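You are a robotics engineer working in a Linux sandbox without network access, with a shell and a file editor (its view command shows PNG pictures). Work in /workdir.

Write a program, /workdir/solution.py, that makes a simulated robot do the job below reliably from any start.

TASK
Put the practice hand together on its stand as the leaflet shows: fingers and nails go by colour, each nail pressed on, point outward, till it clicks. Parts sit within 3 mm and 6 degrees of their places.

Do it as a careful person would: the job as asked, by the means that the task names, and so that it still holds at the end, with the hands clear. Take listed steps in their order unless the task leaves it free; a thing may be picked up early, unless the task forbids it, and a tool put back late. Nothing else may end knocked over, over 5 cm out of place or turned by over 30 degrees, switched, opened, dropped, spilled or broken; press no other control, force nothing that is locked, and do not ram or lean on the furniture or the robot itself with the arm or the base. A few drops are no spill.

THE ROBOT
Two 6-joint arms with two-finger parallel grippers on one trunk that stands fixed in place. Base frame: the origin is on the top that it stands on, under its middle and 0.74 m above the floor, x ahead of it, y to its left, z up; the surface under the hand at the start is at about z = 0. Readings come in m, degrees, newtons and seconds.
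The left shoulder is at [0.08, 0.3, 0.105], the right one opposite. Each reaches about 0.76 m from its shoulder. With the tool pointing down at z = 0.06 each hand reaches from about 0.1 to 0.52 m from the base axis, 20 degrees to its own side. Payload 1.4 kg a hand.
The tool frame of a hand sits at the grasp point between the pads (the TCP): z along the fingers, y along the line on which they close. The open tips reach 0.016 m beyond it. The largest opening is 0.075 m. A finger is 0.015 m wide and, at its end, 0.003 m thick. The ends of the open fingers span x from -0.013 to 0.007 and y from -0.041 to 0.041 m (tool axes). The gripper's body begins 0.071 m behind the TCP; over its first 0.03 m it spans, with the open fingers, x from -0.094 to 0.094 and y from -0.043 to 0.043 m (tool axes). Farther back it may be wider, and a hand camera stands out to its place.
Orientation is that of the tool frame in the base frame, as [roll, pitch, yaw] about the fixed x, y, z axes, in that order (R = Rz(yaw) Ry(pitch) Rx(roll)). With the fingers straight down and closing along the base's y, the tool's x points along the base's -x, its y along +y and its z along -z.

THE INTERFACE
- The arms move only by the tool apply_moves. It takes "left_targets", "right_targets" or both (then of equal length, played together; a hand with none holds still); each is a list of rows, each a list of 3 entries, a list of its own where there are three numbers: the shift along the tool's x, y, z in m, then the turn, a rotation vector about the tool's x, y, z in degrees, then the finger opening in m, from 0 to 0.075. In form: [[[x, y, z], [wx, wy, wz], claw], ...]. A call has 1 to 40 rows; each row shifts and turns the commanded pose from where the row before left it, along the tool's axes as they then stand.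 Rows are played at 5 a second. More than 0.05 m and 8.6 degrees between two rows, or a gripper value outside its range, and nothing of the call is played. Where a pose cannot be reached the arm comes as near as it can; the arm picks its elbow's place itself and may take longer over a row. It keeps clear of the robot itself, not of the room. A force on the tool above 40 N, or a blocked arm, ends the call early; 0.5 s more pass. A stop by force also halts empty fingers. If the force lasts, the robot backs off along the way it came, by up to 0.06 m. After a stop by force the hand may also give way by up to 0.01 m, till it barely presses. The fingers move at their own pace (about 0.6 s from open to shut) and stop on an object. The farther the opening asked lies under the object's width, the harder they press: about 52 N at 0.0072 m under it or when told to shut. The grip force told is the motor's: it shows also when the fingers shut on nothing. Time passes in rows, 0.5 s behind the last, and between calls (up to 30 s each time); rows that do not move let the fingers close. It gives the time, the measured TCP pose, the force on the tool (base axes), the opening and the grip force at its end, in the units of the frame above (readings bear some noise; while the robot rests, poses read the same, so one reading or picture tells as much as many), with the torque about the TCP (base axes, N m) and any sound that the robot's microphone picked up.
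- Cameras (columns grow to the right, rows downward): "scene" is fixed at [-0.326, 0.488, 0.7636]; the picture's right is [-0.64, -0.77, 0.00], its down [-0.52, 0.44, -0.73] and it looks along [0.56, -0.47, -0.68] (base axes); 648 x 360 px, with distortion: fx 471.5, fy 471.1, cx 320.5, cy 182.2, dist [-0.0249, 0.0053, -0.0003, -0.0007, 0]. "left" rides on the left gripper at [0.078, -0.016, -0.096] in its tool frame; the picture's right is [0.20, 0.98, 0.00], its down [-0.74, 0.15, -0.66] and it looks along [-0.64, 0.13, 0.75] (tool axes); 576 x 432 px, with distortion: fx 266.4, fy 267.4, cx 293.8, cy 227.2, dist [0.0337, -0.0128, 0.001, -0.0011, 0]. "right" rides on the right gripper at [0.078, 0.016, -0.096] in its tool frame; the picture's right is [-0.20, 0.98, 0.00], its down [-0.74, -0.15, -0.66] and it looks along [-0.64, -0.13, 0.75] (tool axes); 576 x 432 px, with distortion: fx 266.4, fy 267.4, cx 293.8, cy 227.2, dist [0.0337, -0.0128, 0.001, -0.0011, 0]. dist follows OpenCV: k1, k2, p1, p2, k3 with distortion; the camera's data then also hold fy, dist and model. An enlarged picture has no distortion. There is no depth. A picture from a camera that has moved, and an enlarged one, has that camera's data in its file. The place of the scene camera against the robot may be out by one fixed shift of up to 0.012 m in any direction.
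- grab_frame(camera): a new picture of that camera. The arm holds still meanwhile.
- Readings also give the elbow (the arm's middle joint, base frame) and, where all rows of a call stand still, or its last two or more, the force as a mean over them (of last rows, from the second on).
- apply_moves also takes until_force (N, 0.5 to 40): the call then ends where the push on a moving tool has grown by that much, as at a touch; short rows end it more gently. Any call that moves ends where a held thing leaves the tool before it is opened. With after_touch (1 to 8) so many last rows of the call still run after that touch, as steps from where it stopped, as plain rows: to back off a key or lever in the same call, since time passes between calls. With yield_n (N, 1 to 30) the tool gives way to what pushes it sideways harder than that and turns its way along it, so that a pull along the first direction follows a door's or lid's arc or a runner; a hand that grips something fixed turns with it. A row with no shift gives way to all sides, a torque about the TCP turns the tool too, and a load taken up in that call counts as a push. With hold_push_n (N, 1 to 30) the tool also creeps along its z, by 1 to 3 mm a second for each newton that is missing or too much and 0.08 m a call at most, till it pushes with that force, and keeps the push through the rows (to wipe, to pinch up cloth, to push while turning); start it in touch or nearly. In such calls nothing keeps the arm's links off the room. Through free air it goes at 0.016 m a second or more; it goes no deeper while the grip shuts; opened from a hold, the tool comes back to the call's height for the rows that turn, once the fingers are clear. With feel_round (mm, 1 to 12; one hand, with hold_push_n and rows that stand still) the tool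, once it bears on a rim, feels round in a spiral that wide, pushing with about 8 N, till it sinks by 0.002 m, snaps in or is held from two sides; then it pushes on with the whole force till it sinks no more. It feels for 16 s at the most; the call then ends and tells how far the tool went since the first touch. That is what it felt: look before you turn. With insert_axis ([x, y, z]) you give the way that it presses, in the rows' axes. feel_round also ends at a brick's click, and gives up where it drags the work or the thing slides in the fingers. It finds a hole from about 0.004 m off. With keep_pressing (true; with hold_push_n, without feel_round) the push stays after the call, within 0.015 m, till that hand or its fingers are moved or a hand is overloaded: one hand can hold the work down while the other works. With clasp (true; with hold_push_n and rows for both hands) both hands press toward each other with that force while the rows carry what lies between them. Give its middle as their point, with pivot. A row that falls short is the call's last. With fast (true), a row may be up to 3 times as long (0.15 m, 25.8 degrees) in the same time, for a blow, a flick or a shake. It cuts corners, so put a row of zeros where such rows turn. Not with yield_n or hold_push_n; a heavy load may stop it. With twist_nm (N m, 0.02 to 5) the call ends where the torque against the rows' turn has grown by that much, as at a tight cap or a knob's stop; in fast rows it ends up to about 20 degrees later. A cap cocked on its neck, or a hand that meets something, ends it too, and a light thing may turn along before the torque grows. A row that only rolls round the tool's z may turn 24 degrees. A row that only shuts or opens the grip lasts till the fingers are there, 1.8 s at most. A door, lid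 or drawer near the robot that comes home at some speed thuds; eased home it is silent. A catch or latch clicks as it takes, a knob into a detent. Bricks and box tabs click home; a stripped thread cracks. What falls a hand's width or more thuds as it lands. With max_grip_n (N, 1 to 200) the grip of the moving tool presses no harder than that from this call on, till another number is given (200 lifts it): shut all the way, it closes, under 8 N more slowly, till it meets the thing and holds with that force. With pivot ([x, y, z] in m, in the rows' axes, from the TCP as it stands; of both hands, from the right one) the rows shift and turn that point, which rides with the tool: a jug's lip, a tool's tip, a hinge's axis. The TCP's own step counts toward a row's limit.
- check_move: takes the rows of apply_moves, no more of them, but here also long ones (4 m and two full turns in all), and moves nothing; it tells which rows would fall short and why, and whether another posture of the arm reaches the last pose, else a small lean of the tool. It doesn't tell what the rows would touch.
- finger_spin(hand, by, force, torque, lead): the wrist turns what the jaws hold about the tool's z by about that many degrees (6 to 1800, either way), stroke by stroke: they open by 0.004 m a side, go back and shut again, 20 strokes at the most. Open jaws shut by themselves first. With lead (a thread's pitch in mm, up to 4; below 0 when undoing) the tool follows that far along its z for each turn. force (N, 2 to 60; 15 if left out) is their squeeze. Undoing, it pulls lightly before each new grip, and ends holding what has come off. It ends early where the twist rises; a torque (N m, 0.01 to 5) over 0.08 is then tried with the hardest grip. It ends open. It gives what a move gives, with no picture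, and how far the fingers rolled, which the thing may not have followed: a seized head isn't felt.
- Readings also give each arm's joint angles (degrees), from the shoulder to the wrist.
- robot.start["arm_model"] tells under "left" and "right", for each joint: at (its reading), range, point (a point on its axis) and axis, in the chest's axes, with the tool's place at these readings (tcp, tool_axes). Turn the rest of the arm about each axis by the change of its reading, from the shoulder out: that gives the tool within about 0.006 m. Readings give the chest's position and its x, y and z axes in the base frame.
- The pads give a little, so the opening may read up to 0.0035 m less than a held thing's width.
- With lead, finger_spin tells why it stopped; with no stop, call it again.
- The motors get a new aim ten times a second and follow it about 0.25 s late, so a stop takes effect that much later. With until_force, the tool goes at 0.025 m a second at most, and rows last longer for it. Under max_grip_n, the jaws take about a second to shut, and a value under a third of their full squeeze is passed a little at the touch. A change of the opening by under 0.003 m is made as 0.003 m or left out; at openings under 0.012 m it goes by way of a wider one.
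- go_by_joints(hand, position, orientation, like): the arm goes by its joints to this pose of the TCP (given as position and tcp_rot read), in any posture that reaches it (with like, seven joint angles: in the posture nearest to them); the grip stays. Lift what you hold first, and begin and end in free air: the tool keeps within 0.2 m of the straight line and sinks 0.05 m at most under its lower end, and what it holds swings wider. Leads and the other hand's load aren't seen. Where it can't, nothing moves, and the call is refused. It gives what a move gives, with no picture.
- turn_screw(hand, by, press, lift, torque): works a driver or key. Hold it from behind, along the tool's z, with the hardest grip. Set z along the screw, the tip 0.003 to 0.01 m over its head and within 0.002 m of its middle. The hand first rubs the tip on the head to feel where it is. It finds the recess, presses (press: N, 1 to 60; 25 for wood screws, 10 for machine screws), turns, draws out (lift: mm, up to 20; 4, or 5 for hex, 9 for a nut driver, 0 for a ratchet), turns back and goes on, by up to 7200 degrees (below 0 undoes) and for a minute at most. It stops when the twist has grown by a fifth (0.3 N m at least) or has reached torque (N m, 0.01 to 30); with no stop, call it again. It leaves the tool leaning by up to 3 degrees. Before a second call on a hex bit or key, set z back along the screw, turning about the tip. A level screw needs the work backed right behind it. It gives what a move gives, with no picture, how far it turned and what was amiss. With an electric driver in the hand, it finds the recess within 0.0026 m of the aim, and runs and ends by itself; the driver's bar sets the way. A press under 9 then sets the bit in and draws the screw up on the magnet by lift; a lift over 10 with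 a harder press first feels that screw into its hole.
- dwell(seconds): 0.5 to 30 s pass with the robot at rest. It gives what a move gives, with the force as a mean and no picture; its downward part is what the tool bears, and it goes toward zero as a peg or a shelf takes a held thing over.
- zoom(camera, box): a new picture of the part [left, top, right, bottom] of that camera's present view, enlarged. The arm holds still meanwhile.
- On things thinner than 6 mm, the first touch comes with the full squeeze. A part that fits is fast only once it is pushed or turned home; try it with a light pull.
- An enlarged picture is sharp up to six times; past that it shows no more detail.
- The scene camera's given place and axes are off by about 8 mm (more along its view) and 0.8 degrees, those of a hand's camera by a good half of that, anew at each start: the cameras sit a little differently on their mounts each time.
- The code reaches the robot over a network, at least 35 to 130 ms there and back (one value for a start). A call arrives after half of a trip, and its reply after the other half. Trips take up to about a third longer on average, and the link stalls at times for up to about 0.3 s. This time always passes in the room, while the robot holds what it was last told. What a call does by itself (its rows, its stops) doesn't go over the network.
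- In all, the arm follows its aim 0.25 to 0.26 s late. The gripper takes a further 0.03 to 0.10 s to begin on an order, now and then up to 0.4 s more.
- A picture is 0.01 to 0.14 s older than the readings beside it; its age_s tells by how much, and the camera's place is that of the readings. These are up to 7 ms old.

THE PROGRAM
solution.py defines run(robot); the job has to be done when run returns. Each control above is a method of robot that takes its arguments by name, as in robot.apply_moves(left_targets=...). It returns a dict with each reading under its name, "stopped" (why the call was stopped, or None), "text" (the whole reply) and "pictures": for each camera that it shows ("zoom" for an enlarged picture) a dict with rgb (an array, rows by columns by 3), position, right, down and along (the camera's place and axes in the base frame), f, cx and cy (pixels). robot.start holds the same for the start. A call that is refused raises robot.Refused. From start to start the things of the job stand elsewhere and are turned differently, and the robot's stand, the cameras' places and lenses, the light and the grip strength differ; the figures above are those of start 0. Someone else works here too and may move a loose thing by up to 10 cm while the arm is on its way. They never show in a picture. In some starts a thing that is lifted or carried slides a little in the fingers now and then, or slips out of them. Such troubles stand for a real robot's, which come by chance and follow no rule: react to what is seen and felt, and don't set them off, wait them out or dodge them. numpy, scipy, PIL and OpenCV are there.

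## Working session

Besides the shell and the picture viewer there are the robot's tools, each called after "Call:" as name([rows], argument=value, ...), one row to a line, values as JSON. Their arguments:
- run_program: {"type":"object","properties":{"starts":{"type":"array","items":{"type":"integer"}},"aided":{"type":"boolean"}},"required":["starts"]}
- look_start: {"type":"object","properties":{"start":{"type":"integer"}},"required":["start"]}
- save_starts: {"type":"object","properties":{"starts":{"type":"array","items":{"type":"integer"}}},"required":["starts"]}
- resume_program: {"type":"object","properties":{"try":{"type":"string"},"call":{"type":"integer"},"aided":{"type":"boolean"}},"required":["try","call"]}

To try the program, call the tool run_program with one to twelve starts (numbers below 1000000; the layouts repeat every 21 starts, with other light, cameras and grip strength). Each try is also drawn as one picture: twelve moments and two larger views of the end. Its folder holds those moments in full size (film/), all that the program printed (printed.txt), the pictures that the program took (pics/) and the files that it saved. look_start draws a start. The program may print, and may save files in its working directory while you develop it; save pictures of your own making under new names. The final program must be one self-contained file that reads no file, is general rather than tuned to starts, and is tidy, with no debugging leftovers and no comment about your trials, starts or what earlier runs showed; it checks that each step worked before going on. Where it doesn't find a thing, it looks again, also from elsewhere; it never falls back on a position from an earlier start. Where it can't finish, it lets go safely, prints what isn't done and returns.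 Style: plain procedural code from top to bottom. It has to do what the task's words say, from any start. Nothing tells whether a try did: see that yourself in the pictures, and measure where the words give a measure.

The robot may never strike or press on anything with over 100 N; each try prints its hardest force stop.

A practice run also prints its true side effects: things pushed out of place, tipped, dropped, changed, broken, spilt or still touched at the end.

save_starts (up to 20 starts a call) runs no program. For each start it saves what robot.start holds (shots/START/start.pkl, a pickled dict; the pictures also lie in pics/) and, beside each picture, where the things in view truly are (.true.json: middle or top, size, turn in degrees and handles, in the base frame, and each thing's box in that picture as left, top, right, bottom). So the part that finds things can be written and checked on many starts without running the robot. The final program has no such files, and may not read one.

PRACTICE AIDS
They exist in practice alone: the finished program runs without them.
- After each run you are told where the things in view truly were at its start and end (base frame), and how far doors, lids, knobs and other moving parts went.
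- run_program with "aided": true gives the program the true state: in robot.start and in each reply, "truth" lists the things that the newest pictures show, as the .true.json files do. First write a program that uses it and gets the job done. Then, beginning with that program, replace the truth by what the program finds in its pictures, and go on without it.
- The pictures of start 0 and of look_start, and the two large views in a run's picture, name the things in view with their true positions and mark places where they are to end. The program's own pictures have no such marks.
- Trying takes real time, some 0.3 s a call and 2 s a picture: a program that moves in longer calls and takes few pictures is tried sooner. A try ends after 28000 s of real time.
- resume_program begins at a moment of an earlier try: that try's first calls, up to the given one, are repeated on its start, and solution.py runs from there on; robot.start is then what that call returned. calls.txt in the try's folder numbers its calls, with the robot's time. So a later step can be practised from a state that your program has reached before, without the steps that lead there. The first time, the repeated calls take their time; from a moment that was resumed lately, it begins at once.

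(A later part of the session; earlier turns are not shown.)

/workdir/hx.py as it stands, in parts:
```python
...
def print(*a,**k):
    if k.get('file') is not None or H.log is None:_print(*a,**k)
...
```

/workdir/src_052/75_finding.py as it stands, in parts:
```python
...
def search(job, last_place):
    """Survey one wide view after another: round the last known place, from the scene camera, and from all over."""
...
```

```bash
cd /workdir && cat src/50*.py; cat sol_dev.py; cat hx.py
```

```text
# ---------------------------------------------------------------- pictures

def picture_pose(picture):
    left, _, right = np.linalg.svd(np.array([picture["right"], picture["down"], picture["along"]]).T)
    return frame(left @ right, picture["position"])


def take_view(job, camera, window=None):
    """An undistorted picture of a window of a camera's view, or of all of it."""
    window = [0, 0, *camera.size] if window is None else window
    reply = listen(job, job.robot.zoom(camera=camera.name, box=[int(round(edge)) for edge in window]))
    picture = reply["pictures"]["zoom"]
    if camera.hand:
        note_joints(job, camera.hand, read_joints(camera.hand, picture_pose(picture) @ inverse(camera.nominal)))
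    image = cv2.GaussianBlur(picture["rgb"].astype(np.float32) / 255, (0, 0), 0.7)
    return Record(camera=camera, image=image, focal=picture["f"], centre=np.array([picture["cx"], picture["cy"]]),
                  size=np.array(image.shape[1::-1]), pose=place_of(camera))


def project(lens, points):
    """Pixels of points that are given in the frame of a camera or view."""
    return points[..., :2] / np.maximum(points[..., 2:], 1e-3) * lens.focal + lens.centre


def pixels_of(view, points):
    return project(view, carry(inverse(view.pose), points))


def within(lens, pixels, border=2):
    return ((pixels > border) & (pixels < lens.size - 1 - border)).all(-1)


def view_of(job, camera, points, margin):
    """A picture enlarged on points in the base frame, with a margin in m round them."""
    seen = carry(inverse(place_of(camera)), points)
    pixels = np.clip(project(camera, seen), 0, camera.size)
    low, high = pixels.min(0), pixels.max(0)
    border = margin * camera.focal / max(seen[:, Z].mean(), 0.05)
    half = camera.size / 2 * np.clip(((high - low + 2 * border) / camera.size).max(), 1 / 6, 1)
    middle = np.clip((low + high) / 2, half, camera.size - half)
    return take_view(job, camera, [*(middle - half), *(middle + half)])


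def sample(image, pixels):
    """An image's values at any array of pixel places."""
    flat = pixels.reshape(-1, 2).astype(np.float32)
    padded = np.pad(flat, ((0, -len(flat) % 1024), (0, 0))).reshape(-1, 1024, 2)
    values = cv2.remap(image, padded, None, cv2.INTER_LINEAR, borderMode=cv2.BORDER_REPLICATE)
    return values.reshape((-1,) + image.shape[2:])[:len(flat)].reshape(pixels.shape[:-1] + image.shape[2:])


def wide_view(job, camera, tiles):
    """All of a camera's view, put together from so many enlarged pictures a side."""
    view = Record(camera=camera, focal=camera.focal * tiles, centre=(camera.centre + 0.5) * tiles - 0.5,
                  size=camera.size.astype(int) * tiles)
    view.image = np.zeros((*view.size[::-1], 3), np.float32)
    for corner in np.stack(combinations(range(tiles), range(tiles)), -1):
        window = np.clip(np.r_[corner - 0.03, corner + 1.03] / tiles, 0, 1) * np.tile(camera.size, 2)
        tile = take_view(job, camera, window)
        scale = view.focal / tile.focal
        cv2.warpAffine(tile.image, np.c_[scale * np.eye(2), view.centre - scale * tile.centre], view.size.tolist(),
                       view.image, cv2.INTER_LINEAR, cv2.BORDER_TRANSPARENT)
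    view.pose = place_of(camera)
    return view


def solids_of(body):
    return jaw_solids(body.hand.opening) if body.kind == "jaws" else body.shape.solids


def in_sight(job, eye, points, ignored=(), margin=0.4 * MM):
    """Whether no known thing lies between an eye and each point, all in the base frame."""
    clear = np.ones(len(points), bool)
    for body in job.bodies:
        if body.kind == "camera" or body.pose is None or any(body is other for other in ignored):
            continue
        back = inverse(place_of(body))
        local_eye, local = carry(back, [eye])[0], carry(back, points)
        short = local + unit(local_eye - local) * (1.2 * MM + 3 * margin)
        for faces in solids_of(body):
            clear &= ~hides(faces, local_eye, short, margin)
    return clear


# ---------------------------------------------------------------- fitting shapes to pictures

def hull_outline(view, pose, part):
    """Evenly spaced points round a mark's outline, in the body's frame, and their outward normals."""
    pixels = project(view, carry(pose, part.corners))
    order = cv2.convexHull(pixels.astype(np.float32), returnPoints=False)[:, 0]
    following = np.roll(order, -1)
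    sides = pixels[following] - pixels[order]
    ends = np.cumsum(length(sides))
    places = (np.arange(part.count) + 0.5) / part.count * ends[-1]
    side = np.searchsorted(ends, places)
    share = 1 - (ends[side] - places) / np.maximum(length(sides[side]), 1e-9)
    depths = carry(pose, part.corners)[:, Z]
    near, far = depths[order[side]], depths[following[side]]
    share = (share * near / (share * near + (1 - share) * far))[:, None]
    points = part.corners[order[side]] * (1 - share) + part.corners[following[side]] * share
    kept = part.keep(points) if part.keep else np.ones(len(points), bool)
    return points[kept], unit(sides[side][kept, ::-1] * (1, -1))


def jaw_outline(view, pose, arm):
    counts = (5, 4, 4, 8, 2, 4, 7, 7)
    points, ahead = [], []
    for side in (-1, 1):
        corners = JAW_OUTLINE * MM * (1, side, 1) + (0, side * arm.opening / 2, 0)
        face_shows = arm.opening > 0.03 and arm.opening / 2 - side * arm.camera.nominal[Y, 3] > 0.012
        for start, end, count in zip(corners, corners[1:], counts if face_shows else counts[:5]):
            points += [start + (end - start) * (k + 0.5) / count for k in range(count)]
            ahead += [unit(end - start) * 0.1 * MM] * count
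    points = np.array(points)
    along = unit(project(view, carry(pose, points + ahead)) - project(view, carry(pose, points)))
    return points, along[:, ::-1] * (1, -1)


def outline(job, view, body, pose):
    """The points of a body's marks that should show in a view, with normal, tone and noise of each."""
    if body.kind == "jaws":
        points, normals = jaw_outline(view, pose, body.hand)
        tones, noise = np.zeros((len(points), 3)), np.full(len(points), 0.15 * MM)
        shows = np.ones(len(points), bool)
    else:
        parts = [hull_outline(view, pose, part) for part in body.shape.marks]
        counts = [len(part[0]) for part in parts]
        points, normals = (np.vstack(column) for column in zip(*parts))
        tones = np.repeat([part.tone for part in body.shape.marks], counts, 0)
        noise = np.repeat([part.noise for part in body.shape.marks], counts)
        eye = inverse(pose)[:3, 3]
        shows = in_sight(job, view.pose[:3, 3], carry(view.pose @ pose, points), [body])
        for faces in body.shape.solids:
            shows &= ~hides(faces, eye, points + unit(eye - points) * MM, -0.5 * MM)
    seen = carry(pose, points)
    shows &= within(view, project(view, seen), 4) & (seen[:, Z] > 0.03)
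    return Record(points=points[shows], normals=normals[shows], tones=tones[shows], noise=noise[shows])


def find_edges(view, pixels, line, reach):
    """For each outline point, how far along its normal the best fitting edge lies, and its strength."""
    stride = max(0.5, reach.max() / 24)
    offsets = np.arange(-reach.max() - 2 * stride, reach.max() + 2.5 * stride, stride)
    across = pixels[:, None] + offsets[:, None] * line.normals[:, None]
    along = line.normals[:, None, ::-1] * (1, -1)
    profiles = sum(sample(view.image, across + side * along) for side in (-1.5, 0, 1.5)) / 3
    inner, outer, offsets = profiles[:, :-4], profiles[:, 4:], offsets[2:-2]
    ratio = np.log((inner + 0.04) / (outer + 0.04))
    match = (unit(ratio) * line.tones[:, None]).sum(-1)
    match = np.where(line.tones.any(-1)[:, None], np.clip(3 * match - 0.2, 0, 1), 1)
    strength = length(np.sqrt(inner + 0.02) - np.sqrt(outer + 0.02)) * match
    favoured = strength * np.exp(-0.7 * (offsets / reach[:, None]) ** 2) * (np.abs(offsets) <= reach[:, None])
    best = np.clip(favoured.argmax(1), 1, len(offsets) - 2)
    before, peak, after = (strength[np.arange(len(best)), best + k] for k in (-1, 0, 1))
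    fine = np.clip((before - after) / np.minimum(2 * (before - 2 * peak + after), -1e-6), -1, 1)
    return offsets[best] + stride * fine, peak


def pixel_slopes(view, pose, points):
    """Pixels of a body's points and their slopes by a nudge of its pose (points x 2 x 6)."""
    pixels = project(view, carry(nudged(pose, np.vstack([np.zeros(6), 1e-6 * np.eye(6)])), points))
    return pixels[0], np.moveaxis(pixels[1:] - pixels[0], 0, -1) / 1e-6


def best_offset(view, pixels, line, radius):
    """The shift in the picture, up to a radius, that lays an outline best on edges."""
    stride = max(1.0, radius / 14)
    shifts = np.stack(combinations(*[np.arange(-radius, radius + stride, stride)] * 2), -1)
    image = np.log(cv2.GaussianBlur(view.image, (0, 0), stride) + 0.04)
    places, out = pixels + shifts[:, None], (1 + stride) * line.normals
    ratio = sample(image, places - out) - sample(image, places + out)
    steps = np.where(line.tones.any(-1), (ratio * line.tones).sum(-1), length(ratio))
    score = np.clip(steps, -0.1, 0.4).mean(1) * np.exp(-0.15 * (length(shifts) / radius) ** 2)
    return shifts[score.argmax()]


def fit_outline(job, view, body, expected, prior, start=None):
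    """Fit a body's pose before the camera to the edges in a view, within what was expected."""
    pose, pull = expected if start is None else start, np.linalg.inv(prior)
    line = outline(job, view, body, pose)
    if len(line.points) < 12:
        return None
    if start is None:
        pixels, slopes = pixel_slopes(view, pose, line.points)
        middle = slopes.mean(0)
        scatter = middle @ prior @ middle.T
        offset = best_offset(view, pixels, line, np.clip(3.5 * np.sqrt(np.linalg.eigvalsh(scatter)[-1]), 4, 90))
        pose = nudged(pose, prior @ middle.T @ np.linalg.solve(scatter + np.eye(2), offset))
    for reach in (2.5, 1.6, 1.0, 0.7, 0.5, 0.5):
        line = outline(job, view, body, pose)
        if len(line.points) < 12:
            return None
        scale = view.focal / carry(pose, line.points)[:, Z]
        noise = np.hypot(line.noise * scale, 0.4)
        pixels = project(view, carry(pose, line.points))
        offsets, strength = find_edges(view, pixels, line, np.maximum(reach * MM * scale, 3 * noise))
        targets = pixels + offsets[:, None] * line.normals
        trust = np.clip((strength - 0.015) / 0.05, 0, 1)
        for _ in range(3):
            pixels, slopes = pixel_slopes(view, pose, line.points)
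            slopes = (slopes * line.normals[..., None]).sum(1)
            misses = ((targets - pixels) * line.normals).sum(1)
            weights = trust / (1 + (misses / (noise * 4 * reach)) ** 2) ** 2 / noise ** 2 / 4
            # A blurred edge may lie a little inside or outside the true one, all round alike.
            shared = weights @ slopes / (weights.sum() + (body.kind == "jaws") * 1e9 + 1 / 0.5 ** 2)
            information = (slopes - shared).T @ (weights[:, None] * slopes)
            urge = (slopes - shared).T @ (weights * misses)
            pose = nudged(pose, np.linalg.solve(information + pull, urge - pull @ step_between(expected, pose)))
    away = step_between(expected, pose)
    information = information + 1e-4 * pull
    agree = (trust > 0.25) & (np.abs(misses) < 2.5 * noise)
    return Record(pose=pose, information=information, seen=nudged(pose, np.linalg.solve(information, pull @ away)),
                  surprise=np.sqrt(away @ pull @ away), match=agree.mean(), count=agree.sum(), middle=carry(pose, line.points).mean(0),
                  quality=np.mean(trust * np.exp(-0.5 * (misses / noise) ** 2)))


def tempered(fit):
    """A fit's information, with the errors that no number of edge points averages out."""
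    sight = unit(fit.middle)
    errors = np.diag(spread(0.1, 0.1, 0.1, 0.25, 0.25, 0.25))
    errors[:, :3] += np.cross(errors[:, 3:], fit.pose[:3, 3] - fit.middle)
    errors = np.vstack([errors, np.r_[0.006 * length(fit.middle) * sight, 0, 0, 0]])
    return np.linalg.solve(np.eye(6) + fit.information @ errors.T @ errors, fit.information)


def observe(job, view, body, least_match=0.55):
    """Look for a body in a view where it is expected; if it is there, learn from it."""
    view.pose = place_of(view.camera)
    expected, _, prior = sighting(job, view.camera, body)
    fit = fit_outline(job, view, body, expected, prior)
    if fit is None or fit.match < least_match or fit.surprise > 10 * fit.match:
        return False
    if fit.surprise > 4:
        loosen(job, body, (fit.surprise - 4) * (spread(1, 1, 1, 1, 1, 1) if body.hand else spread(1.5, 1.5, 0, 0, 0, 0.7)))
    learn(job, view.camera, body, fit.seen, tempered(fit))
    view.pose = place_of(view.camera)
    return True


def corners_of(body):
    return carry(place_of(body), body.shape.corners)


def doubt_of(job, camera, body):
    """How far off a body may be from where a camera expects it, in m."""
    return np.sqrt(np.trace(sighting(job, camera, body)[2][:2, :2]))


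def marks_in_view(job, camera, body):
    view = Record(**{**vars(camera), "pose": place_of(camera)})
    return outline(job, view, body, inverse(view.pose) @ place_of(body))


def look_at(job, camera, body, **limits):
    """Take a picture of those marks of a body that should show, and learn from it if they do."""
    marks = marks_in_view(job, camera, body).points
    points = carry(place_of(body), marks) if len(marks) >= 12 else corners_of(body)
    return observe(job, view_of(job, camera, points, 5 * MM + 3 * doubt_of(job, camera, body)), body, **limits)


def calibrate_camera(job, arm):
    """Find where a hand's camera sits, from how its own jaws look at three openings."""
    window = np.array([0.26, 0.28, 0.76, 0.78]) * np.tile(arm.camera.size, 2)
    for opening in (0.02, 0.045, WIDE_OPEN):
        set_opening(job, arm, opening)
        view = take_view(job, arm.camera, window)
        expected, _, prior = sighting(job, arm.camera, arm.jaws)
        line = outline(job, view, arm.jaws, expected)
        span = np.linspace(-1, 1, 25) * np.clip(3 * np.sqrt(np.trace(prior[:3, :3]) / 3), 1.5 * MM, 16 * MM)
        trials = shift(*combinations(span, span, span)) @ expected
        image = cv2.GaussianBlur(np.sqrt(view.image.mean(2)), (0, 0), 2.5)
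        pixels = project(view, carry(trials, line.points))
        steps = np.abs(sample(image, pixels + 4 * line.normals) - sample(image, pixels - 4 * line.normals))
        fit = fit_outline(job, view, arm.jaws, expected, prior, trials[np.minimum(steps, 0.15).sum(1).argmax()])
        if fit and fit.match > 0.6 and fit.surprise < 6:
            learn(job, arm.camera, arm.jaws, fit.seen, fit.information)

import sys; sys.path.insert(0,'/workdir')
import hx,traceback
def run(robot):
    try:hx.run(hx.Spy(robot))
    except Exception:hx.say('EXC',traceback.format_exc()[-1200:])
    hx.say('END calls',hx.H.calls,'cpu',hx.time.process_time())
"dev harness: the program's source plus logging"
import glob,os,sys,time,pickle
SRC=os.environ.get('SRC','/workdir/src')
exec(compile(''.join(open(f).read() for f in sorted(glob.glob(SRC+'/*.py'))),'/workdir/v/all.py','exec'),globals())
np.set_printoptions(precision=1,suppress=True,linewidth=200)
H=Record(misses=[],calls=0,n=0,truth={},t=0,log=None,save=True,views=[],quiet=False,force=6,pull=2)
def say(*a):
    if H.log is None:H.log=open('log.txt','w')
    print('[%.0f]'%H.t,*a,file=H.log,flush=True)
def gap_to_shape(b,p):return gap_to_solids(b.shape.solids,p)
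def mmdeg(v):return np.r_[v[:3]/MM,v[3:]/DEG]
class Spy:
    def __init__(s,r):s.r=r;s.start=r.start;s.Refused=r.Refused;s.note(r.start)
    def note(s,r):
        for o in r.get('truth') or []:H.truth[o['name']]=o
        H.t=r.get('t',H.t);return r
    def __getattr__(s,k):
        def f(**kw):
            H.calls+=1;r=s.note(getattr(s.r,k)(**kw))
            if r.get('stopped'):say('STOPPED',r['stopped'])
            for l in r['text'].split('\n'):
                if not l.startswith(('left_','right_','t:','chest','left joints allow','right joints allow')) and k not in('zoom','grab_frame') and l.strip() and l!=r.get('stopped'):say('TEXT',l[:200])
            return r
        return f
def overlay(job,view,body,pose,col=(0,255,255),im=None):
    if im is None:im=np.ascontiguousarray((255*view.image[:,:,::-1]**.75).astype(np.uint8))
    line=outline(job,view,body,pose)
    for u in project(view,carry(pose,line.points)):cv2.circle(im,tuple(int(round(x*8)) for x in u),9,col,-1,cv2.LINE_AA,3)
    return im
_fit=fit_outline
def fit_outline(job,view,body,expected,prior,start=None):
    f=_fit(job,view,body,expected,prior,start)
    if H.quiet:return f
    H.n+=1
    if f:say('fit',H.n,view.camera.name,body.name,'m%.2f n%d s%.1f'%(f.match,f.count,f.surprise),mmdeg(step_between(view.pose@expected,view.pose@f.pose)))
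    else:say('fit',H.n,view.camera.name,body.name,None)
    if H.save:
        im=overlay(job,view,body,expected,(255,0,0))
        if f:overlay(job,view,body,f.pose,im=im)
        cv2.imwrite('f%03d.jpg'%H.n,im)
        if f and H.save==2:pickle.dump(dict(image=(view.image*255+.5).astype(np.uint8),focal=view.focal,centre=view.centre,size=view.size,pose=view.pose,name=body.name,rel=f.pose,match=f.match,held=body.hand is not None),open('f%03d.pkl'%H.n,'wb'))
    return f
def snap(job,camera,points=None,margin=.02):
    v=take_view(job,camera) if points is None else view_of(job,camera,np.array(points),margin);H.n+=1
    cv2.imwrite('f%03d.jpg'%H.n,(255*v.image[:,:,::-1]**.75).astype(np.uint8));say('snap',H.n);return v
def tname(b):return {'stand':'hand stand','holder':'tip holder','palm':'practice palm','leaflet':'leaflet'}.get(b.kind) or b.colour+(' almond nail' if b.kind=='nail' else ' ball thumb' if b.colour=='red' else ' ball finger')
def tpose(b):
    o=H.truth[tname(b)];T=shift(*o['centre'])@spin(Z,o['yaw']*DEG)
    if b.kind=='nail':return T@(spin(X,-o['tilt']*DEG) if o['tilt']<35 else spin(Y,o['tilt']*DEG))
    T=T@shift(z=-o['size'][2]/2)
    if b.kind=='palm':return T@shift(.0072,.0029)
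    if b.kind=='finger':return T@shift(0,-o['size'][1]/2+.0064)
    return T
def tdiff(b):return mmdeg(step_between(tpose(b),place_of(b)))

def jump(job,arm,T):
    q=readings_for(arm,T);assert joint_room(q)>-.05,q/DEG
    return follow(job,arm,sweep(arm,arm.q,q))
def _pack(v,job):
    if isinstance(v,Record):
        for i,a in enumerate(job.arms):
            if v is a:return ('@arm',i)
        for i,b in enumerate(job.bodies):
            if v is b:return ('@body',i)
        return ('@rec',{k:_pack(x,job) for k,x in vars(v).items() if not callable(x)})
    if isinstance(v,list):return [_pack(x,job) for x in v]
    if isinstance(v,dict):return {k:_pack(x,job) for k,x in v.items() if k not in('pictures','arm_model')}
    return v
def _unpack(v,job):
    if isinstance(v,tuple) and len(v)==2 and isinstance(v[0],str) and v[0][:1]=='@':
        return job.arms[v[1]] if v[0]=='@arm' else job.bodies[v[1]] if v[0]=='@body' else Record(**_unpack(v[1],job))
    if isinstance(v,list):return [_unpack(x,job) for x in v]
    if isinstance(v,dict):return {k:_unpack(x,job) for k,x in v.items()}
    return v
def checkpoint(job):
    np.save('misses.npy',np.array(H.misses))
    d=lambda r,skip:{k:_pack(v,job) for k,v in vars(r).items() if k not in skip}
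    pickle.dump(dict(job=d(job,('robot','bodies','arms')),arms=[d(a,()) for a in job.arms],bodies=[d(b,('shape',)) for b in job.bodies],truth=H.truth,n=H.n),open('ck%d.pkl'%H.calls,'wb'));say('CHECKPOINT',H.calls)
def restore(robot,path):
    s=pickle.load(open('/workdir/runs/'+path,'rb'))
    job=new_job(Record(start=pickle.load(open('/workdir/shots/0/start.pkl','rb'))));job.robot=robot and Spy(robot)
    for r,d in zip([job]+job.arms+job.bodies,[s['job']]+s['arms']+s['bodies']):vars(r).update(_unpack(d,job))
    H.truth=s['truth'];H.n=s['n'];H.calls=int(path.split('ck')[-1][:-4]);return job
def hull_table(job):
    pts=[corners_of(b) for b in job.parts+[job.stand,job.holder] if b.pose is not None]+[np.array([[.06,.4,0],[.06,-.4,0],[0,0,0]])]
    r,c=cells_of(np.vstack(pts),FINE);m=np.zeros(map_points(FINE).shape[:2],np.uint8)
    cv2.fillConvexPoly(m,cv2.convexHull(np.c_[c,r].astype(np.int32)),1);job.table=cv2.dilate(m,disc(25)[1])>0;job.known[:]=True
    if job.palm.pose[0,3]>.65:P=map_points(FINE);job.table=(P[...,1]<.36)&(P[...,1]>-.42)&(P[...,0]>0)
def tr(b):
    if tname(b) not in H.truth:return ''
    o=H.truth[tname(b)];return 'T %s yaw %d tilt %d'%(np.array(o['centre'])*1000,o['yaw'],o['tilt'])
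def euler(P):return np.r_[P[:3,3]/MM,Rotation.from_matrix(P[:3,:3]).as_euler('ZXY',degrees=True)]
def toff(b):
    if b.parent is None or tname(b) not in H.truth or tname(b.parent) not in H.truth:return ''
    o=H.truth[tname(b)];S=tpose(b.parent)@b.seat;P=tpose(b)
    return 'TRUE off %s tilt %d'%(mmdeg(step_between(np.eye(4),inverse(S)@P))[[0,1,2,5]],o['tilt'])
H.obs=[];_learn=learn;_note=note_joints
def learn(job,camera,body,seen,information):
    a=camera.hand
    if a is not None and camera.kind=='camera':H.obs.append(dict(side=a.side,q=a.q.copy(),play=a.play,ways=getattr(a,'ways',np.zeros(6)).copy(),name=body.name,kind=body.kind,seen=seen,info=information,held=body.hand is not None,n=H.n,t=H.t,load=a.load and a.load.name,
        true=tpose(body) if body.kind!='jaws' and tname(body) in H.truth else None,nominal=camera.nominal,mount=camera.pose.copy(),aim=a.aim.copy()))
    _learn(job,camera,body,seen,information)
def note_joints(job,arm,path):
    w=getattr(arm,'ways',np.zeros(6));b=arm.q
    for q in np.atleast_2d(path):w=np.clip(w+(q-b)/(.15*DEG),-1,1);b=q
    arm.ways=w;_note(job,arm,path)
def dump():pickle.dump(H.obs,open('obs.pkl','wb'))
_survey=survey
def survey(job,view):
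    q=H.quiet;H.quiet=True;_survey(job,view);H.quiet=q;H.n+=1
    im=np.ascontiguousarray((255*view.image[:,:,::-1]**.75).astype(np.uint8))
    for b in job.things:
        if b.pose is not None:overlay(job,view,b,inverse(view.pose)@place_of(b),(0,255,255) if b.likeness else (0,0,255),im)
    cv2.imwrite('f%03d.jpg'%H.n,im)
    say('survey',H.n,view.camera.name,' '.join('--' if b.pose is None else '%d'%length(tdiff(b)[:2]) if tname(b) in H.truth else '?' for b in job.things))
_fv=fit_views
def fit_views(*a):
    q=H.quiet;H.quiet=True;r=_fv(*a);H.quiet=q;return r
def show(job,view,body,guess):
    if H.save:H.n+=1;cv2.imwrite('f%03d.jpg'%H.n,overlay(job,view,body,inverse(view.pose)@guess.pose));say('guessed',H.n,guess.fit and 'm%.2f n%d'%(guess.fit.match,guess.fit.count))
_print=print
def print(*a,**k):
    if k.get('file') is not None or H.log is None:_print(*a,**k)
def startup(robot):
    job=new_job(Spy(robot))
    for arm in job.arms:persist(job,wake,arm,3)
    persist(job,take_stock,job.things,2)
    for arm in job.arms:persist(job,learn_arm,arm,2)
    checkpoint(job);return job
def keep_view(view,body,name):
    pickle.dump(dict(image=(view.image*255+.5).astype(np.uint8),focal=view.focal,centre=view.centre,size=view.size,pose=view.pose,cam=view.camera.name,gains=view.camera.gains,brightness=view.camera.brightness,name=body.name,guess=body.pose,truth=H.truth.get(tname(body))),open(name,'wb'))
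```

```bash
cd /workdir && cat q1.py q2.py; python3 q2.py | tail -70
```

```text
import re,glob,collections
for f in sorted(glob.glob('runs/0[45]*/log.txt')):
    L=open(f,errors='ignore').read().split('\n');g=''
    for i,l in enumerate(L):
        if ' deliver ' in l:g=re.search(r'\[[^\]]*\] deliver (\[[^\]]*\])',l).group(1)
        m=re.search(r'(pressed \S+ \S+|harder) (True|False) \[.*TRUE off \[(.*)\] tilt (\d+)',l)
        if m:
            o=[float(x) for x in m.group(3).split()];t=int(m.group(4))
            if (m.group(2)=='False' and o[2]<2.3) or t>5:
                fs=[re.sub(r'\s+',' ',x.split('force')[1]) for x in L[max(0,i-7):i] if ' force ' in x]
                print(f.split('/')[1],l[:7],m.group(1),m.group(2),o,'tilt',t,re.sub(r'\s+',' ',g),fs[-2:])
import re,glob,collections,numpy as np
R=collections.defaultdict(list);PH=[]
for f in sorted(glob.glob('runs/04[39]*/log.txt')+glob.glob('runs/05[2-9]*/log.txt')+glob.glob('runs/06*/log.txt')):
    L=open(f,errors='ignore').read().split('\n');g='';stage=None;ph=None;force=None;clickforce=None
    for i,l in enumerate(L):
        if ' deliver ' in l:g=[float(x) for x in re.search(r'deliver \[([^\]]*)\]',l).group(1).split()]
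        if ']  force ' in l:force=float(l.split('force')[1].split()[0])
        if ' pressed ' in l and 'TRUE' in l:stage='press'
        if ' harder ' in l:stage='harder'
        if 'press_home' in l:stage='home';ph=[float(x) for x in re.search(r'press_home \w+ \[([^\]]*)\]',l).group(1).split()];PH.append([f.split('/')[1],l[:6],ph,False])
        if 'snap' in l and 'heard' in l:
            clickforce=force
            if PH and stage=='home' and not any(' before ' in x for x in L[i-9:i]):PH[-1][3]=True
        m=re.search(r'DONE (\w+) nail TRUE off \[(.*)\] tilt (\d+)',l)
        if m and stage:
            o=[float(x) for x in m.group(2).split()]
            R[stage].append((int(m.group(3)),o[2],abs(o[3]),np.hypot(o[0],o[1]),f.split('/')[1],l[:6],m.group(1),ph[4:] if stage=='home' else g[4:],clickforce));stage=None
for k,v in R.items():
    a=np.array([x[:4] for x in v]);print(k,len(v),'tilt hist',np.bincount(a[:,0].astype(int)),'z',np.percentile(a[:,1],[5,50,95,100]),'yaw',np.percentile(a[:,2],[50,95,100]),'xy',np.percentile(a[:,3],[50,95,100]).round(1))
    for x in v:
        if x[0]>=5 or x[1]>2.5 or x[2]>=4:print('   ',x)
print('press_home tries',len(PH),'clicks',sum(p[3] for p in PH))
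for p in PH:
    if not p[3]:print(p[0],p[1],np.round(p[2][3:]))
press 99 tilt hist [16 42 24  8  4  3  1  1] z [0.8 1.8 1.8 1.8] yaw [1. 2. 4.] xy [0.6 1.3 1.6]
    (6, 1.8, 0.0, np.float64(0.58309518948453), '043_start462', '[1074]', 'blue', [-0.1, -154.1], 18.0)
    (5, 1.8, 2.0, np.float64(0.5385164807134504), '043_start464', '[1422]', 'purple', [19.9, -165.9], 18.0)
    (7, 1.8, 1.0, np.float64(0.5385164807134504), '043_start467', '[629] ', 'red', [-2.2, -172.8], 30.0)
    (5, 1.8, 2.0, np.float64(0.1414213562373095), '043_start471', '[622] ', 'red', [-4.2, -177.1], 18.0)
    (5, 0.8, 1.0, np.float64(1.140175425099138), '043_start471', '[870] ', 'purple', [-2.7, -174.4], 18.0)
    (2, 1.8, 4.0, np.float64(0.41231056256176607), '043_start472', '[1492]', 'purple', [1.9, -174.5], 14.0)
harder 35 tilt hist [ 5  6 10  4  5  2  2  1] z [-0.2  1.8  1.8  2.8] yaw [0.  1.3 2. ] xy [0.6 1.3 1.8]
    (6, 1.8, 1.0, np.float64(0.31622776601683794), '043_start464', '[686] ', 'red', [0.7, 167.0], 15.0)
    (4, 2.8, 0.0, np.float64(0.282842712474619), '043_start466', '[910] ', 'red', [0.8, 161.9], 26.0)
    (5, 0.8, 2.0, np.float64(0.7280109889280518), '043_start472', '[783] ', 'red', [-2.0, -169.8], 10.0)
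    (6, 1.8, 1.0, np.float64(1.392838827718412), '043_start473', '[915] ', 'yellow', [-1.9, -175.0], 10.0)
    (7, 1.8, 1.0, np.float64(0.8602325267042626), '049_start479', '[903] ', 'purple', [1.2, 171.1], 30.0)
    (5, 1.8, 0.0, np.float64(0.9486832980505138), '049_start481', '[887] ', 'yellow', [-0.7, 170.9], 20.0)
home 15 tilt hist [6 5 2 0 2] z [-0.2   0.8   1.43  2.9 ] yaw [1.  3.3 4. ] xy [0.7 1.2 1.2]
    (2, 2.9, 4.0, np.float64(0.41231056256176607), '049_start482', '[1232]', 'purple', [0.0, 178.5], 5.0)
press_home tries 16 clicks 15
052_start490 [1471] [-90.   4. 178.]
```

```bash
cd /workdir && grep -v "^\[[0-9]*\] fit" runs/052_start506/log.txt | grep -n "pressed\|harder\|before\|SETBACK\|STOPPED\|force" | head -120
```

```text
60:[153] pressed T [ 743. -133.   11.] yaw 49 tilt 0 [ 728.6 -119.9   14.1]
83:[303]  force 3 [ 0.5 -2.3 -2.9]
84:[304]  force 6 [ 0.5 -3.4 -6.8]
97:[349]  force 3 [-0.4  0.3 -0.5]
98:[350]  force 6 [-1.5  0.9 -1.8]
111:[405]  force 3 [-0.5  0.9 -1.5]
112:[406]  force 6 [-0.4  1.1 -2.3]
125:[457]  force 3 [-1.1 -0.1 -2.6]
126:[458]  force 6 [-2.   0.5 -3.4]
139:[508]  force 3 [-0.6  0.6 -3.5]
140:[509]  force 6 [-0.3  1.4 -4.6]
153:[566]  force 3 [-1.3  2.4 -1.4]
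154:[567]  force 6 [-1.3  2.7 -5.5]
167:[638] before [ 1.1 -0.2  5.9  0.4 -0.1 -0.2] TRUE off [ 1.6  0.8  6.8 -2. ] tilt 1
168:[638]  force 3 [-0.3 -0.1  0.1]
169:[640]  force 6 [-0.8 -0.1 -0.4]
170:[640]  force 10 [-0.9 -0.2 -1. ]
171:[642]  force 14 [-1.1 -0.1 -1.5]
172:[642]  force 18 [-1.4 -0.5 -2.5]
173:[644]  force 22 [-2.5 -1.2 -4. ]
174:[646] pressed 0 0 False [ 0.8 -0.3  6.   0.3 -0.3 -0.2] TRUE off [ 2.1 -0.1  6.8 -2. ] tilt 0
175:[664] before [-1.   0.7  6.7 -0.2  0.5 -0.2] TRUE off [-1.5  1.   6.8 -1. ] tilt 1
176:[665]  force 3 [-0.2  0.2  0.1]
177:[666]  force 6 [-1.4 -0.7 -1.2]
178:[667]  force 10 [-1.5 -0.6 -1.6]
179:[668]  force 14 [-2.2 -0.9 -2.6]
180:[669]  force 18 [-2.2 -0.2 -3.2]
181:[670]  force 22 [-3.  -0.6 -3.9]
182:[672] pressed 0 0 False [-1.3  1.9  6.4 -0.2  0.3 -0.1] TRUE off [-2.4  1.5  6.8 -2. ] tilt 1
183:[686] before [0.4 0.6 6.3 0.1 0.7 0.2] TRUE off [ 1.2  0.3  6.8 -1. ] tilt 1
184:[687]  force 3 [-0.2 -0.4 -0.3]
185:[688]  force 6 [-0.3  0.2 -1.2]
186:[689]  force 10 [-0.3 -0.1 -2.1]
187:[690]  force 14 [-0.7 -0.4 -4.5]
188:[691]  force 18 [-0.7 -0.5 -7.1]
190:[692]  force 22 [-1.3 -0.8 -8.7]
191:[694] pressed 0.7 0 True [0.1 0.6 1.5 0.1 0.6 0.4] TRUE off [ 0.3 -0.2  1.8  0. ] tilt 1
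208:[790] before [0.2 0.1 5.4 0.2 0.2 0. ] TRUE off [-0.3 -0.3  6.8  1. ] tilt 3
209:[791]  force 3 [ 0.   0.3 -0. ]
210:[792]  force 6 [-0.1  0.7 -1.9]
211:[793]  force 10 [-0.4  0.9 -4.2]
212:[794]  force 14 [-0.5  1.1 -7. ]
214:[795]  force 18 [-0.6  0.9 -8.2]
215:[797] pressed 0 0 True [-0.1  0.6  0.6  0.  -0.  -0.2] TRUE off [0.  0.6 1.8 1. ] tilt 3
227:[857] before [ 0.4 -0.4  5.9 -0.5  0.5 -0.1] TRUE off [ 0.  -0.2  7.8 -1. ] tilt 1
228:[858]  force 3 [-0.1  0.4 -0.3]
229:[859]  force 6 [-0.2  0.7 -1.2]
230:[860]  force 10 [-0.4  0.7 -3.1]
231:[861]  force 14 [-1.1  1.1 -5.7]
232:[862]  force 18 [-1.3  1.4 -7.2]
234:[863]  force 22 [ -2.2   2.2 -10.3]
235:[865] pressed 0 0 True [ 0.3 -0.2  0.6 -0.6  0.2 -0.1] TRUE off [ 0.  -0.2  0.8 -1. ] tilt 1
262:[1021] before [ 0.6 -0.   5.3 -0.9 -2.1  0.4] TRUE off [-0.1 -1.2  7.8  3. ] tilt 5
263:[1022]  force 3 [-1.1  1.2 -1.2]
264:[1023]  force 6 [-1.1  1.9 -2.9]
265:[1024]  force 10 [-1.2  2.1 -4.3]
266:[1025]  force 14 [-1.9  3.  -8. ]
267:[1026]  force 18 [-2.8  3.3 -9.8]
268:[1027]  force 22 [ -3.2   3.5 -11.6]
269:[1029] pressed 0 0 False [ 0.5  0.4  3.2 -0.9 -2.7  0.5] TRUE off [-0.1 -1.2  3.9  3. ] tilt 5
270:[1031]  force 10 [-1.1  1.3 -5.2]
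271:[1032]  force 20 [-2.8  2.6 -8.8]
272:[1033]  force 26 [ -4.4   3.5 -12.2]
273:[1034]  force 30 [ -5.3   4.1 -18. ]
274:[1035]  force 34 [ -6.1   3.7 -20.1]
275:[1038] harder False [-0.2 -1.2  3.5 -1.1 -3.5  0.4] TRUE off [ 0.5 -1.2  2.9  2. ] tilt 6
279:[1051]  force 2 [ 0.2  0.2 -0. ]
280:[1052]  force 5 [-0.1  1.  -1.2]
281:[1053]  force 10 [-0.5  1.3 -2.6]
282:[1054]  force 15 [-1.8  1.9 -4.8]
284:[1055]  force 20 [-2.7  2.4 -7.8]
301:[1152] before [-0.3 -0.2  5.3 -0.7  0.2 -0.1] TRUE off [-0.2 -1.6  6.8 -1. ] tilt 2
302:[1153]  force 3 [-0.3 -0.  -0.4]
303:[1154]  force 6 [-0.6 -0.1 -1.6]
304:[1155]  force 10 [-1.2 -0.4 -3.5]
305:[1156]  force 14 [-2.4 -1.1 -5.5]
306:[1157]  force 18 [ -1.8  -0.6 -10.1]
307:[1158]  force 22 [ -3.   -1.2 -13.4]
308:[1161] pressed 0 0 False [-0.3  2.6  1.7  0.3  0.3 -0.1] TRUE off [-0.6  0.6  1.8 -1. ] tilt 21
309:[1162]  force 10 [-1.2 -0.9 -2.8]
310:[1163]  force 20 [-4.9 -3.  -9.2]
311:[1164]  force 26 [ -6.4  -3.5 -17.6]
312:[1165]  force 30 [ -7.5  -3.1 -20.5]
313:[1168] harder False [-0.9  4.   3.3  1.4  0.5 -0.1] TRUE off [-0.5 -0.2  1.9 -0. ] tilt 15
314:[1170] SETBACK the purple finger is not where it was
377:[1403] STOPPED stopped in row 4 (right hand): the arm was blocked (forearm on something outside); the commanded pose is now the measured one
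380:[1403] SETBACK the purple finger is nowhere to be seen
454:[1552] SETBACK neither hand can look there
455:[1552] SETBACK neither hand can look there
456:[1552] SETBACK neither hand can look there
457:[1552] SETBACK neither hand can look there
458:[1552] SETBACK neither hand can look there
459:[1552] SETBACK neither hand can look there
460:[1552] SETBACK neither hand can look there
461:[1552] SETBACK neither hand can look there
462:[1552] SETBACK neither hand can look there
463:[1552] SETBACK neither hand can look there
464:[1552] SETBACK neither hand can look there
465:[1552] SETBACK neither hand can look there
466:[1552] SETBACK neither hand can look there
467:[1552] SETBACK neither hand can look there
468:[1552] SETBACK neither hand can look there
469:[1552] SETBACK neither hand can look there
470:[1552] SETBACK neither hand can look there
471:[1552] SETBACK neither hand can look there
472:[1552] SETBACK neither hand can look there
473:[1552] SETBACK neither hand can look there
474:[1552] SETBACK neither hand can look there
587:[1696] SETBACK something is in the way of the left hand
634:[1747]  force 3 [-0.1  1.1 -3.6]
636:[1748]  force 6 [ 0.5  2.8 -7.4]
648:[1759] SETBACK neither hand can look there
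649:[1759] SETBACK neither hand can look there
650:[1759] SETBACK neither hand can look there
651:[1759] SETBACK neither hand can look there
652:[1759] SETBACK neither hand can look there
653:[1759] SETBACK neither hand can look there
654:[1759] SETBACK neither hand can look there
655:[1759] SETBACK neither hand can look there
656:[1759] SETBACK neither hand can look there
```

```bash
cd /workdir && grep -n "TAB_\|NAIL_TOP" src/20*.py | head -20; cat > q10.py <<'E'
import re,glob,numpy as np
rows=[]
for f in sorted(glob.glob('runs/04[39]*/log.txt')+glob.glob('runs/05[2-9]*/log.txt')):
    L=open(f,errors='ignore').read().split('\n');b=None;F={}
    for l in L:
        m=re.search(r' before \[(.*?)\] TRUE off \[(.*)\] tilt (\d+)',l)
        if m:b=([float(x) for x in m.group(1).split()],[float(x) for x in m.group(2).split()],int(m.group(3)));F={}
        m=re.search(r'\]  force (\d+) \[(.*)\]',l)
        if m:F.setdefault(int(m.group(1)),float(m.group(2).split()[2]))
        m=re.search(r' pressed \S+ \S+ (True|False) \[(.*?)\] TRUE off \[(.*)\] tilt (\d+)',l)
        if m and b:
            e=[float(x) for x in m.group(2).split()];t=[float(x) for x in m.group(3).split()]
            rows.append((m.group(1)=='True',b[0][2],e[2],b[1][2],t[2],b[2],int(m.group(4)),[F.get(k,np.nan) for k in (3,6,10,14,18,22)],np.hypot(*b[1][:2])))
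print(len(rows))
for r in sorted(rows,key=lambda r:(r[0],-r[4],-r[2])):
    if not r[0]:print('est %.1f->%.1f true %.1f->%.1f tilt %d->%d lat %.1f'%(*r[1:7],r[8]),np.round(r[7],1))
c=[r for r in rows if r[0]]
print('clicked',len(c),np.nanpercentile([r[7] for r in c],[5,25,50,75,95],axis=0).round(1))
print('tilt before/after',np.bincount([r[5] for r in c]),np.bincount([r[6] for r in c]))
E
python3 q10.py
```

```text
30:NAIL_TOP = 6.3
31:TAB_MIDDLE = -3.5
32:TAB_DEPTH = 5.8
33:TAB_WIDTH = 3
85:    places = [(x, TAB_MIDDLE, 0) for x in range(-88, 89, 44)]
173:    tab = box((-TAB_WIDTH / 2, TAB_WIDTH / 2), (TAB_MIDDLE - 4.2, TAB_MIDDLE + 4.2), (-TAB_DEPTH, 2))
189:    return shift(0, (SLOT_PLACES[colour] - TAB_MIDDLE) * MM, BED_TOP * MM)
187
est 5.7->10.9 true 6.8->11.8 tilt 0->1 lat 3.0 [-0.1 -0.5 -1.5 -2.3 -3.1 -3.9]
est 5.0->7.6 true 6.8->7.9 tilt 3->3 lat 2.9 [-0.1 -0.7 -1.1 -1.9 -2.4 -2.8]
est 6.3->7.2 true 6.8->7.8 tilt 2->2 lat 1.0 [-0.3 -1.4 -2.7 -4.5 -6.7 -9.8]
est 5.9->6.9 true 6.8->7.8 tilt 0->1 lat 2.2 [-0.1 -0.9 -1.6 -2.6 -3.6 -4.2]
est 3.2->4.7 true 6.8->7.8 tilt 1->1 lat 3.1 [ 0.  -1.1 -2.9 -4.1 -5.2 -7.9]
est 4.6->4.7 true 7.8->7.8 tilt 1->1 lat 0.9 [-0.2 -1.9 -3.1 -4.4 -5.7 -7.3]
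est 3.0->3.0 true 7.8->7.8 tilt 177->177 lat 1.3 [-1.1 -1.6 -2.4 -2.9 -3.7 -4.5]
est 6.5->7.2 true 6.8->6.9 tilt 1->1 lat 1.2 [-0.1 -1.7 -2.4 -3.  -4.  -4.4]
est 6.5->6.9 true 6.8->6.8 tilt 2->1 lat 0.9 [ 0.2  0.  -0.4 -0.6 -1.  -1.4]
est 6.7->6.4 true 6.8->6.8 tilt 1->1 lat 1.8 [ 0.1 -1.2 -1.6 -2.6 -3.2 -3.9]
est 5.2->6.3 true 6.8->6.8 tilt 2->1 lat 0.4 [ 0.  -0.4 -0.9 -1.4 -1.9 -2.5]
est 5.5->6.2 true 6.8->6.8 tilt 2->2 lat 1.0 [-0.2 -0.5 -1.  -1.6 -2.4 -3.1]
est 6.9->6.2 true 7.8->6.8 tilt 2->3 lat 1.7 [ 0.1 -1.2 -1.8 -2.3 -3.1 -3.5]
est 6.5->6.2 true 7.8->6.8 tilt 3->3 lat 1.7 [ 0.1 -1.  -1.7 -2.5 -3.1 -3.6]
est 6.4->6.1 true 6.8->6.8 tilt 2->3 lat 2.5 [ 0.1  0.  -0.3 -0.7 -1.2 -1.5]
est 5.9->6.0 true 6.8->6.8 tilt 1->0 lat 1.8 [ 0.1 -0.4 -1.  -1.5 -2.5 -4. ]
est 5.6->6.0 true 6.8->6.8 tilt 1->2 lat 3.2 [-0.3 -0.6 -1.3 -2.4 -3.2 -3.8]
est 5.9->5.9 true 6.8->6.8 tilt 2->2 lat 2.5 [-0.1 -0.3 -1.1 -1.7 -2.7 -3.2]
est 6.3->5.6 true 7.8->6.8 tilt 2->2 lat 0.7 [-0.1 -1.5 -2.5 -3.2 -3.9 -5.6]
est 5.6->5.5 true 6.8->6.8 tilt 1->1 lat 4.5 [-0.2 -0.4 -1.2 -1.8 -2.7 -4.3]
est 6.2->5.4 true 6.8->6.8 tilt 3->3 lat 1.3 [-0.3 -1.2 -2.1 -2.9 -4.  -6. ]
est 5.5->5.1 true 6.8->6.8 tilt 1->0 lat 1.0 [-0.5 -0.6 -1.1 -1.7 -2.5 -2.7]
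est 5.2->4.7 true 6.8->6.8 tilt 2->2 lat 0.9 [-0.1 -0.5 -0.9 -1.1 -1.4 -1.6]
est 5.2->4.6 true 6.8->6.8 tilt 1->1 lat 2.8 [-0.4 -1.3 -2.2 -3.8 -5.3 -7.4]
est 4.9->4.5 true 6.8->6.8 tilt 4->2 lat 2.6 [-0.7 -1.9 -3.1 -4.1 -5.5 -8.3]
est 4.8->4.5 true 6.8->6.8 tilt 2->2 lat 1.6 [-0.1 -0.5 -1.  -1.9 -2.5 -3.5]
est 4.6->4.2 true 6.8->6.8 tilt 2->1 lat 2.5 [-0.5 -0.6 -1.  -1.8 -2.5 -3.4]
est 4.2->3.4 true 7.8->6.8 tilt 4->4 lat 1.3 [-0.6 -0.8 -1.1 -1.2 -1.5 -1.6]
est 3.8->3.0 true 6.8->6.8 tilt 1->0 lat 5.0 [-0.8 -1.9 -3.  -4.6 -6.4 -9.1]
est 5.3->6.5 true 5.8->5.9 tilt 2->2 lat 0.7 [-0.8 -2.  -4.5 -5.  -7.1 -9.9]
est 3.9->5.1 true 5.8->5.9 tilt 3->3 lat 0.8 [-2.6 -2.7 -4.1 -4.8 -6.  -8.8]
est 6.1->6.1 true 5.8->5.8 tilt 4->4 lat 0.9 [ 0.  -0.5 -0.8 -1.3 -1.7 -1.9]
est 6.0->6.1 true 5.8->5.8 tilt 4->5 lat 1.4 [ 0.1 -0.4 -0.6 -1.2 -1.5 -1.9]
est 5.9->5.8 true 5.8->5.8 tilt 5->5 lat 1.7 [-0.1 -0.6 -1.  -1.3 -1.7 -1.9]
est 6.0->5.4 true 6.8->5.8 tilt 2->7 lat 1.1 [ 0.1 -0.5 -1.1 -1.9 -2.7 -3.7]
est 5.9->4.4 true 6.8->5.8 tilt 0->1 lat 2.2 [-0.1 -0.8 -1.6 -2.8 -3.4 -4.4]
est 5.2->4.2 true 6.8->5.8 tilt 8->8 lat 1.1 [-0.2 -1.4 -1.8 -1.9 -2.3 -2.5]
est 3.1->4.5 true 4.8->4.9 tilt 1->1 lat 0.3 [-0.8 -2.3 -2.9 -4.1 -5.6 -7.6]
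est 6.9->6.6 true 4.9->4.8 tilt 5->5 lat 1.0 [ -2.6  -3.8  -5.5  -7.7  -9.8 -12.5]
est 6.7->4.0 true 8.8->4.8 tilt 21->21 lat 1.5 [-1.5 -2.1 -3.6 -3.9 -4.3 -6. ]
est 6.7->2.6 true 1.8->4.8 tilt 0->1 lat 1.2 [ -2.4  -4.1  -4.7  -8.   -9.5 -11.8]
est 5.3->3.2 true 7.8->3.9 tilt 5->5 lat 1.2 [ -1.2  -2.9  -4.3  -8.   -9.8 -11.6]
est 6.3->3.6 true 5.8->3.8 tilt 2->2 lat 0.3 [-0.1 -0.9 -2.7 -4.1 -4.8 -5.5]
est 5.5->2.9 true 7.8->3.8 tilt 2->2 lat 0.3 [ -0.   -1.6  -3.6  -6.4  -8.1 -10.3]
est 5.1->2.1 true 6.8->3.8 tilt 5->6 lat 0.4 [-0.3 -1.6 -2.4 -3.9 -4.4 -5. ]
est 5.3->1.9 true 7.8->3.8 tilt 6->6 lat 1.7 [-0.2 -1.6 -2.9 -4.4 -5.2 -5.8]
est 5.8->1.6 true 7.8->3.8 tilt 3->3 lat 0.3 [-1.  -2.1 -3.  -5.8 -6.4 -7.3]
est 4.8->1.0 true 7.8->3.8 tilt 5->4 lat 0.6 [ -0.7  -1.8  -2.8  -5.2  -8.5 -11.3]
est 6.3->4.6 true 7.8->2.9 tilt 1->1 lat 1.1 [ -1.3  -2.6  -4.9  -8.7 -11.  -15.3]
est 6.5->4.6 true 5.8->2.8 tilt 1->2 lat 0.1 [ -0.3  -1.5  -4.7  -7.2  -9.7 -12.5]
est 6.4->2.7 true 5.8->2.8 tilt 4->4 lat 1.0 [-0.1 -0.3 -1.  -2.1 -4.9 -5.6]
est 6.1->2.0 true 7.8->2.8 tilt 1->1 lat 1.0 [-0.5 -2.4 -3.4 -5.  -6.7 -8.5]
est 5.9->2.0 true 6.8->2.8 tilt 4->4 lat 0.9 [-0.4 -1.3 -2.5 -3.9 -5.3 -5.8]
est 5.5->1.9 true 7.8->2.8 tilt 3->3 lat 0.4 [ 0.  -0.6 -2.5 -4.9 -6.7 -7.7]
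est 6.4->1.8 true 6.8->2.8 tilt 1->1 lat 0.5 [-0.4 -1.5 -2.4 -5.4 -6.4 -8. ]
est 6.1->1.8 true 6.8->2.8 tilt 2->2 lat 0.7 [-0.  -0.4 -1.4 -3.5 -4.7 -5.3]
est 5.6->1.8 true 6.8->2.8 tilt 1->1 lat 0.3 [ 0.1 -0.4 -1.5 -1.9 -4.7 -5.6]
est 6.7->1.8 true 7.8->2.8 tilt 1->1 lat 0.6 [-0.3 -1.6 -3.1 -5.4 -7.9 -9. ]
est 5.8->1.7 true 6.8->2.8 tilt 5->5 lat 2.1 [-0.4 -1.6 -2.2 -3.4 -4.7 -9.7]
est 5.6->1.7 true 5.8->2.8 tilt 4->4 lat 0.8 [ -0.   -1.1  -3.3  -6.5  -8.8 -11.7]
est 6.6->1.7 true 6.8->2.8 tilt 7->7 lat 0.8 [ -1.4  -2.3  -4.3  -5.7  -9.7 -13.6]
est 5.0->1.6 true 5.8->2.8 tilt 2->2 lat 0.3 [ 0.  -0.3 -1.  -2.  -4.3 -4.9]
est 6.1->1.3 true 6.8->2.8 tilt 0->0 lat 0.6 [ 0.2 -1.1 -3.1 -5.1 -6.5 -7.5]
est 5.5->1.1 true 6.8->2.8 tilt 2->2 lat 1.2 [-0.  -0.9 -1.6 -2.9 -4.8 -5.2]
est 6.0->0.9 true 7.8->2.8 tilt 1->1 lat 0.6 [-0.2 -2.5 -3.5 -6.  -7.  -8.5]
est 4.9->0.6 true 6.8->2.8 tilt 2->2 lat 0.9 [-0.4 -1.  -1.6 -3.6 -4.7 -5.6]
est 5.6->0.4 true 7.8->2.8 tilt 1->1 lat 0.6 [ -0.4  -2.2  -4.8  -7.2  -8.4 -10. ]
est 5.3->0.3 true 7.8->2.8 tilt 1->1 lat 0.6 [ -0.5  -2.9  -4.3  -7.4  -9.8 -12.5]
est 5.4->0.2 true 7.8->2.8 tilt 2->2 lat 0.6 [-0.7 -2.5 -3.9 -6.9 -8.2 -9.5]
est 5.4->-0.7 true 6.8->2.8 tilt 0->0 lat 1.3 [ -1.8  -3.7  -5.1  -9.3 -11.3 -14.1]
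est 4.8->-2.2 true 7.9->2.8 tilt 3->3 lat 0.1 [-0.  -3.4 -5.2 -6.8 -8.6 -8.9]
est 5.5->1.8 true 5.8->1.8 tilt 2->2 lat 1.2 [-0.1 -0.4 -1.2 -4.  -5.3 -5.8]
est 5.8->1.7 true 6.8->1.8 tilt 3->4 lat 1.2 [ 0.1 -0.7 -1.7 -3.9 -6.  -6.8]
est 5.3->1.7 true 6.8->1.8 tilt 2->21 lat 1.6 [ -0.4  -1.6  -3.5  -5.5 -10.1 -13.4]
est 5.6->1.5 true 5.8->1.8 tilt 1->1 lat 0.9 [-0.4 -1.  -1.5 -4.  -5.4 -6.2]
est 5.1->1.4 true 6.8->1.8 tilt 1->1 lat 0.7 [ 0.1 -1.2 -2.4 -4.8 -7.1 -8. ]
est 5.8->1.4 true 6.8->1.8 tilt 0->0 lat 0.5 [ 0.2 -0.9 -2.5 -4.7 -6.6 -8. ]
est 5.4->1.0 true 7.8->1.8 tilt 2->2 lat 0.5 [ -1.6  -2.4  -4.3  -7.4  -8.9 -11.3]
est 5.3->1.0 true 6.8->1.8 tilt 0->0 lat 0.2 [-0.1 -0.8 -1.5 -3.6 -5.  -5.6]
est 5.5->1.0 true 6.8->1.8 tilt 1->1 lat 1.8 [ 0.1 -0.1 -0.2 -0.5 -4.4 -5.6]
est 5.4->0.8 true 6.8->1.8 tilt 1->1 lat 0.5 [-0.  -0.9 -2.  -3.7 -5.2 -6.1]
est 5.9->0.8 true 6.8->1.8 tilt 1->1 lat 0.2 [-0.2 -0.4 -1.  -1.5 -1.9 -6.3]
est 6.1->0.7 true 7.8->1.8 tilt 2->5 lat 1.9 [  0.   -1.3  -2.1  -4.2  -8.2 -10.3]
est 5.2->0.6 true 7.8->1.8 tilt 1->1 lat 0.9 [-0.1 -1.3 -2.9 -4.8 -6.9 -8.4]
est 5.1->0.1 true 7.8->1.8 tilt 2->2 lat 0.6 [-0.1 -1.3 -2.1 -3.9 -5.9 -6.6]
est 5.1->-0.6 true 7.8->1.8 tilt 1->2 lat 0.8 [ -0.4  -2.5  -5.1  -6.9  -9.9 -12.6]
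est 5.8->1.4 true 6.8->0.8 tilt 2->3 lat 1.6 [ 0.1 -0.2 -0.6 -1.1 -5.1 -6. ]
est 5.4->0.8 true 6.8->0.8 tilt 1->1 lat 0.3 [-0.8 -2.  -4.1 -6.4 -7.6 -8.7]
est 9.6->8.9 true -5.1->-7.1 tilt 3->6 lat 1.1 [ 0.8  0.6 -0.3 -1.1 -3.9 -5.2]
clicked 98 [[ -0.9  -2.4  -4.5  -8.4 -10.7 -14.9]
 [ -0.3  -1.8  -3.5  -5.9  -8.4 -10.2]
 [ -0.   -1.1  -2.2  -4.4  -7.   -8. ]
 [ -0.   -0.6  -1.5  -3.4  -5.9  -6.8]
 [  0.1  -0.2  -0.8  -1.7  -4.5  -6. ]]
tilt before/after [14 47 25  6  0  3  1  0  2] [11 46 23 11  2  1  3  1]
```

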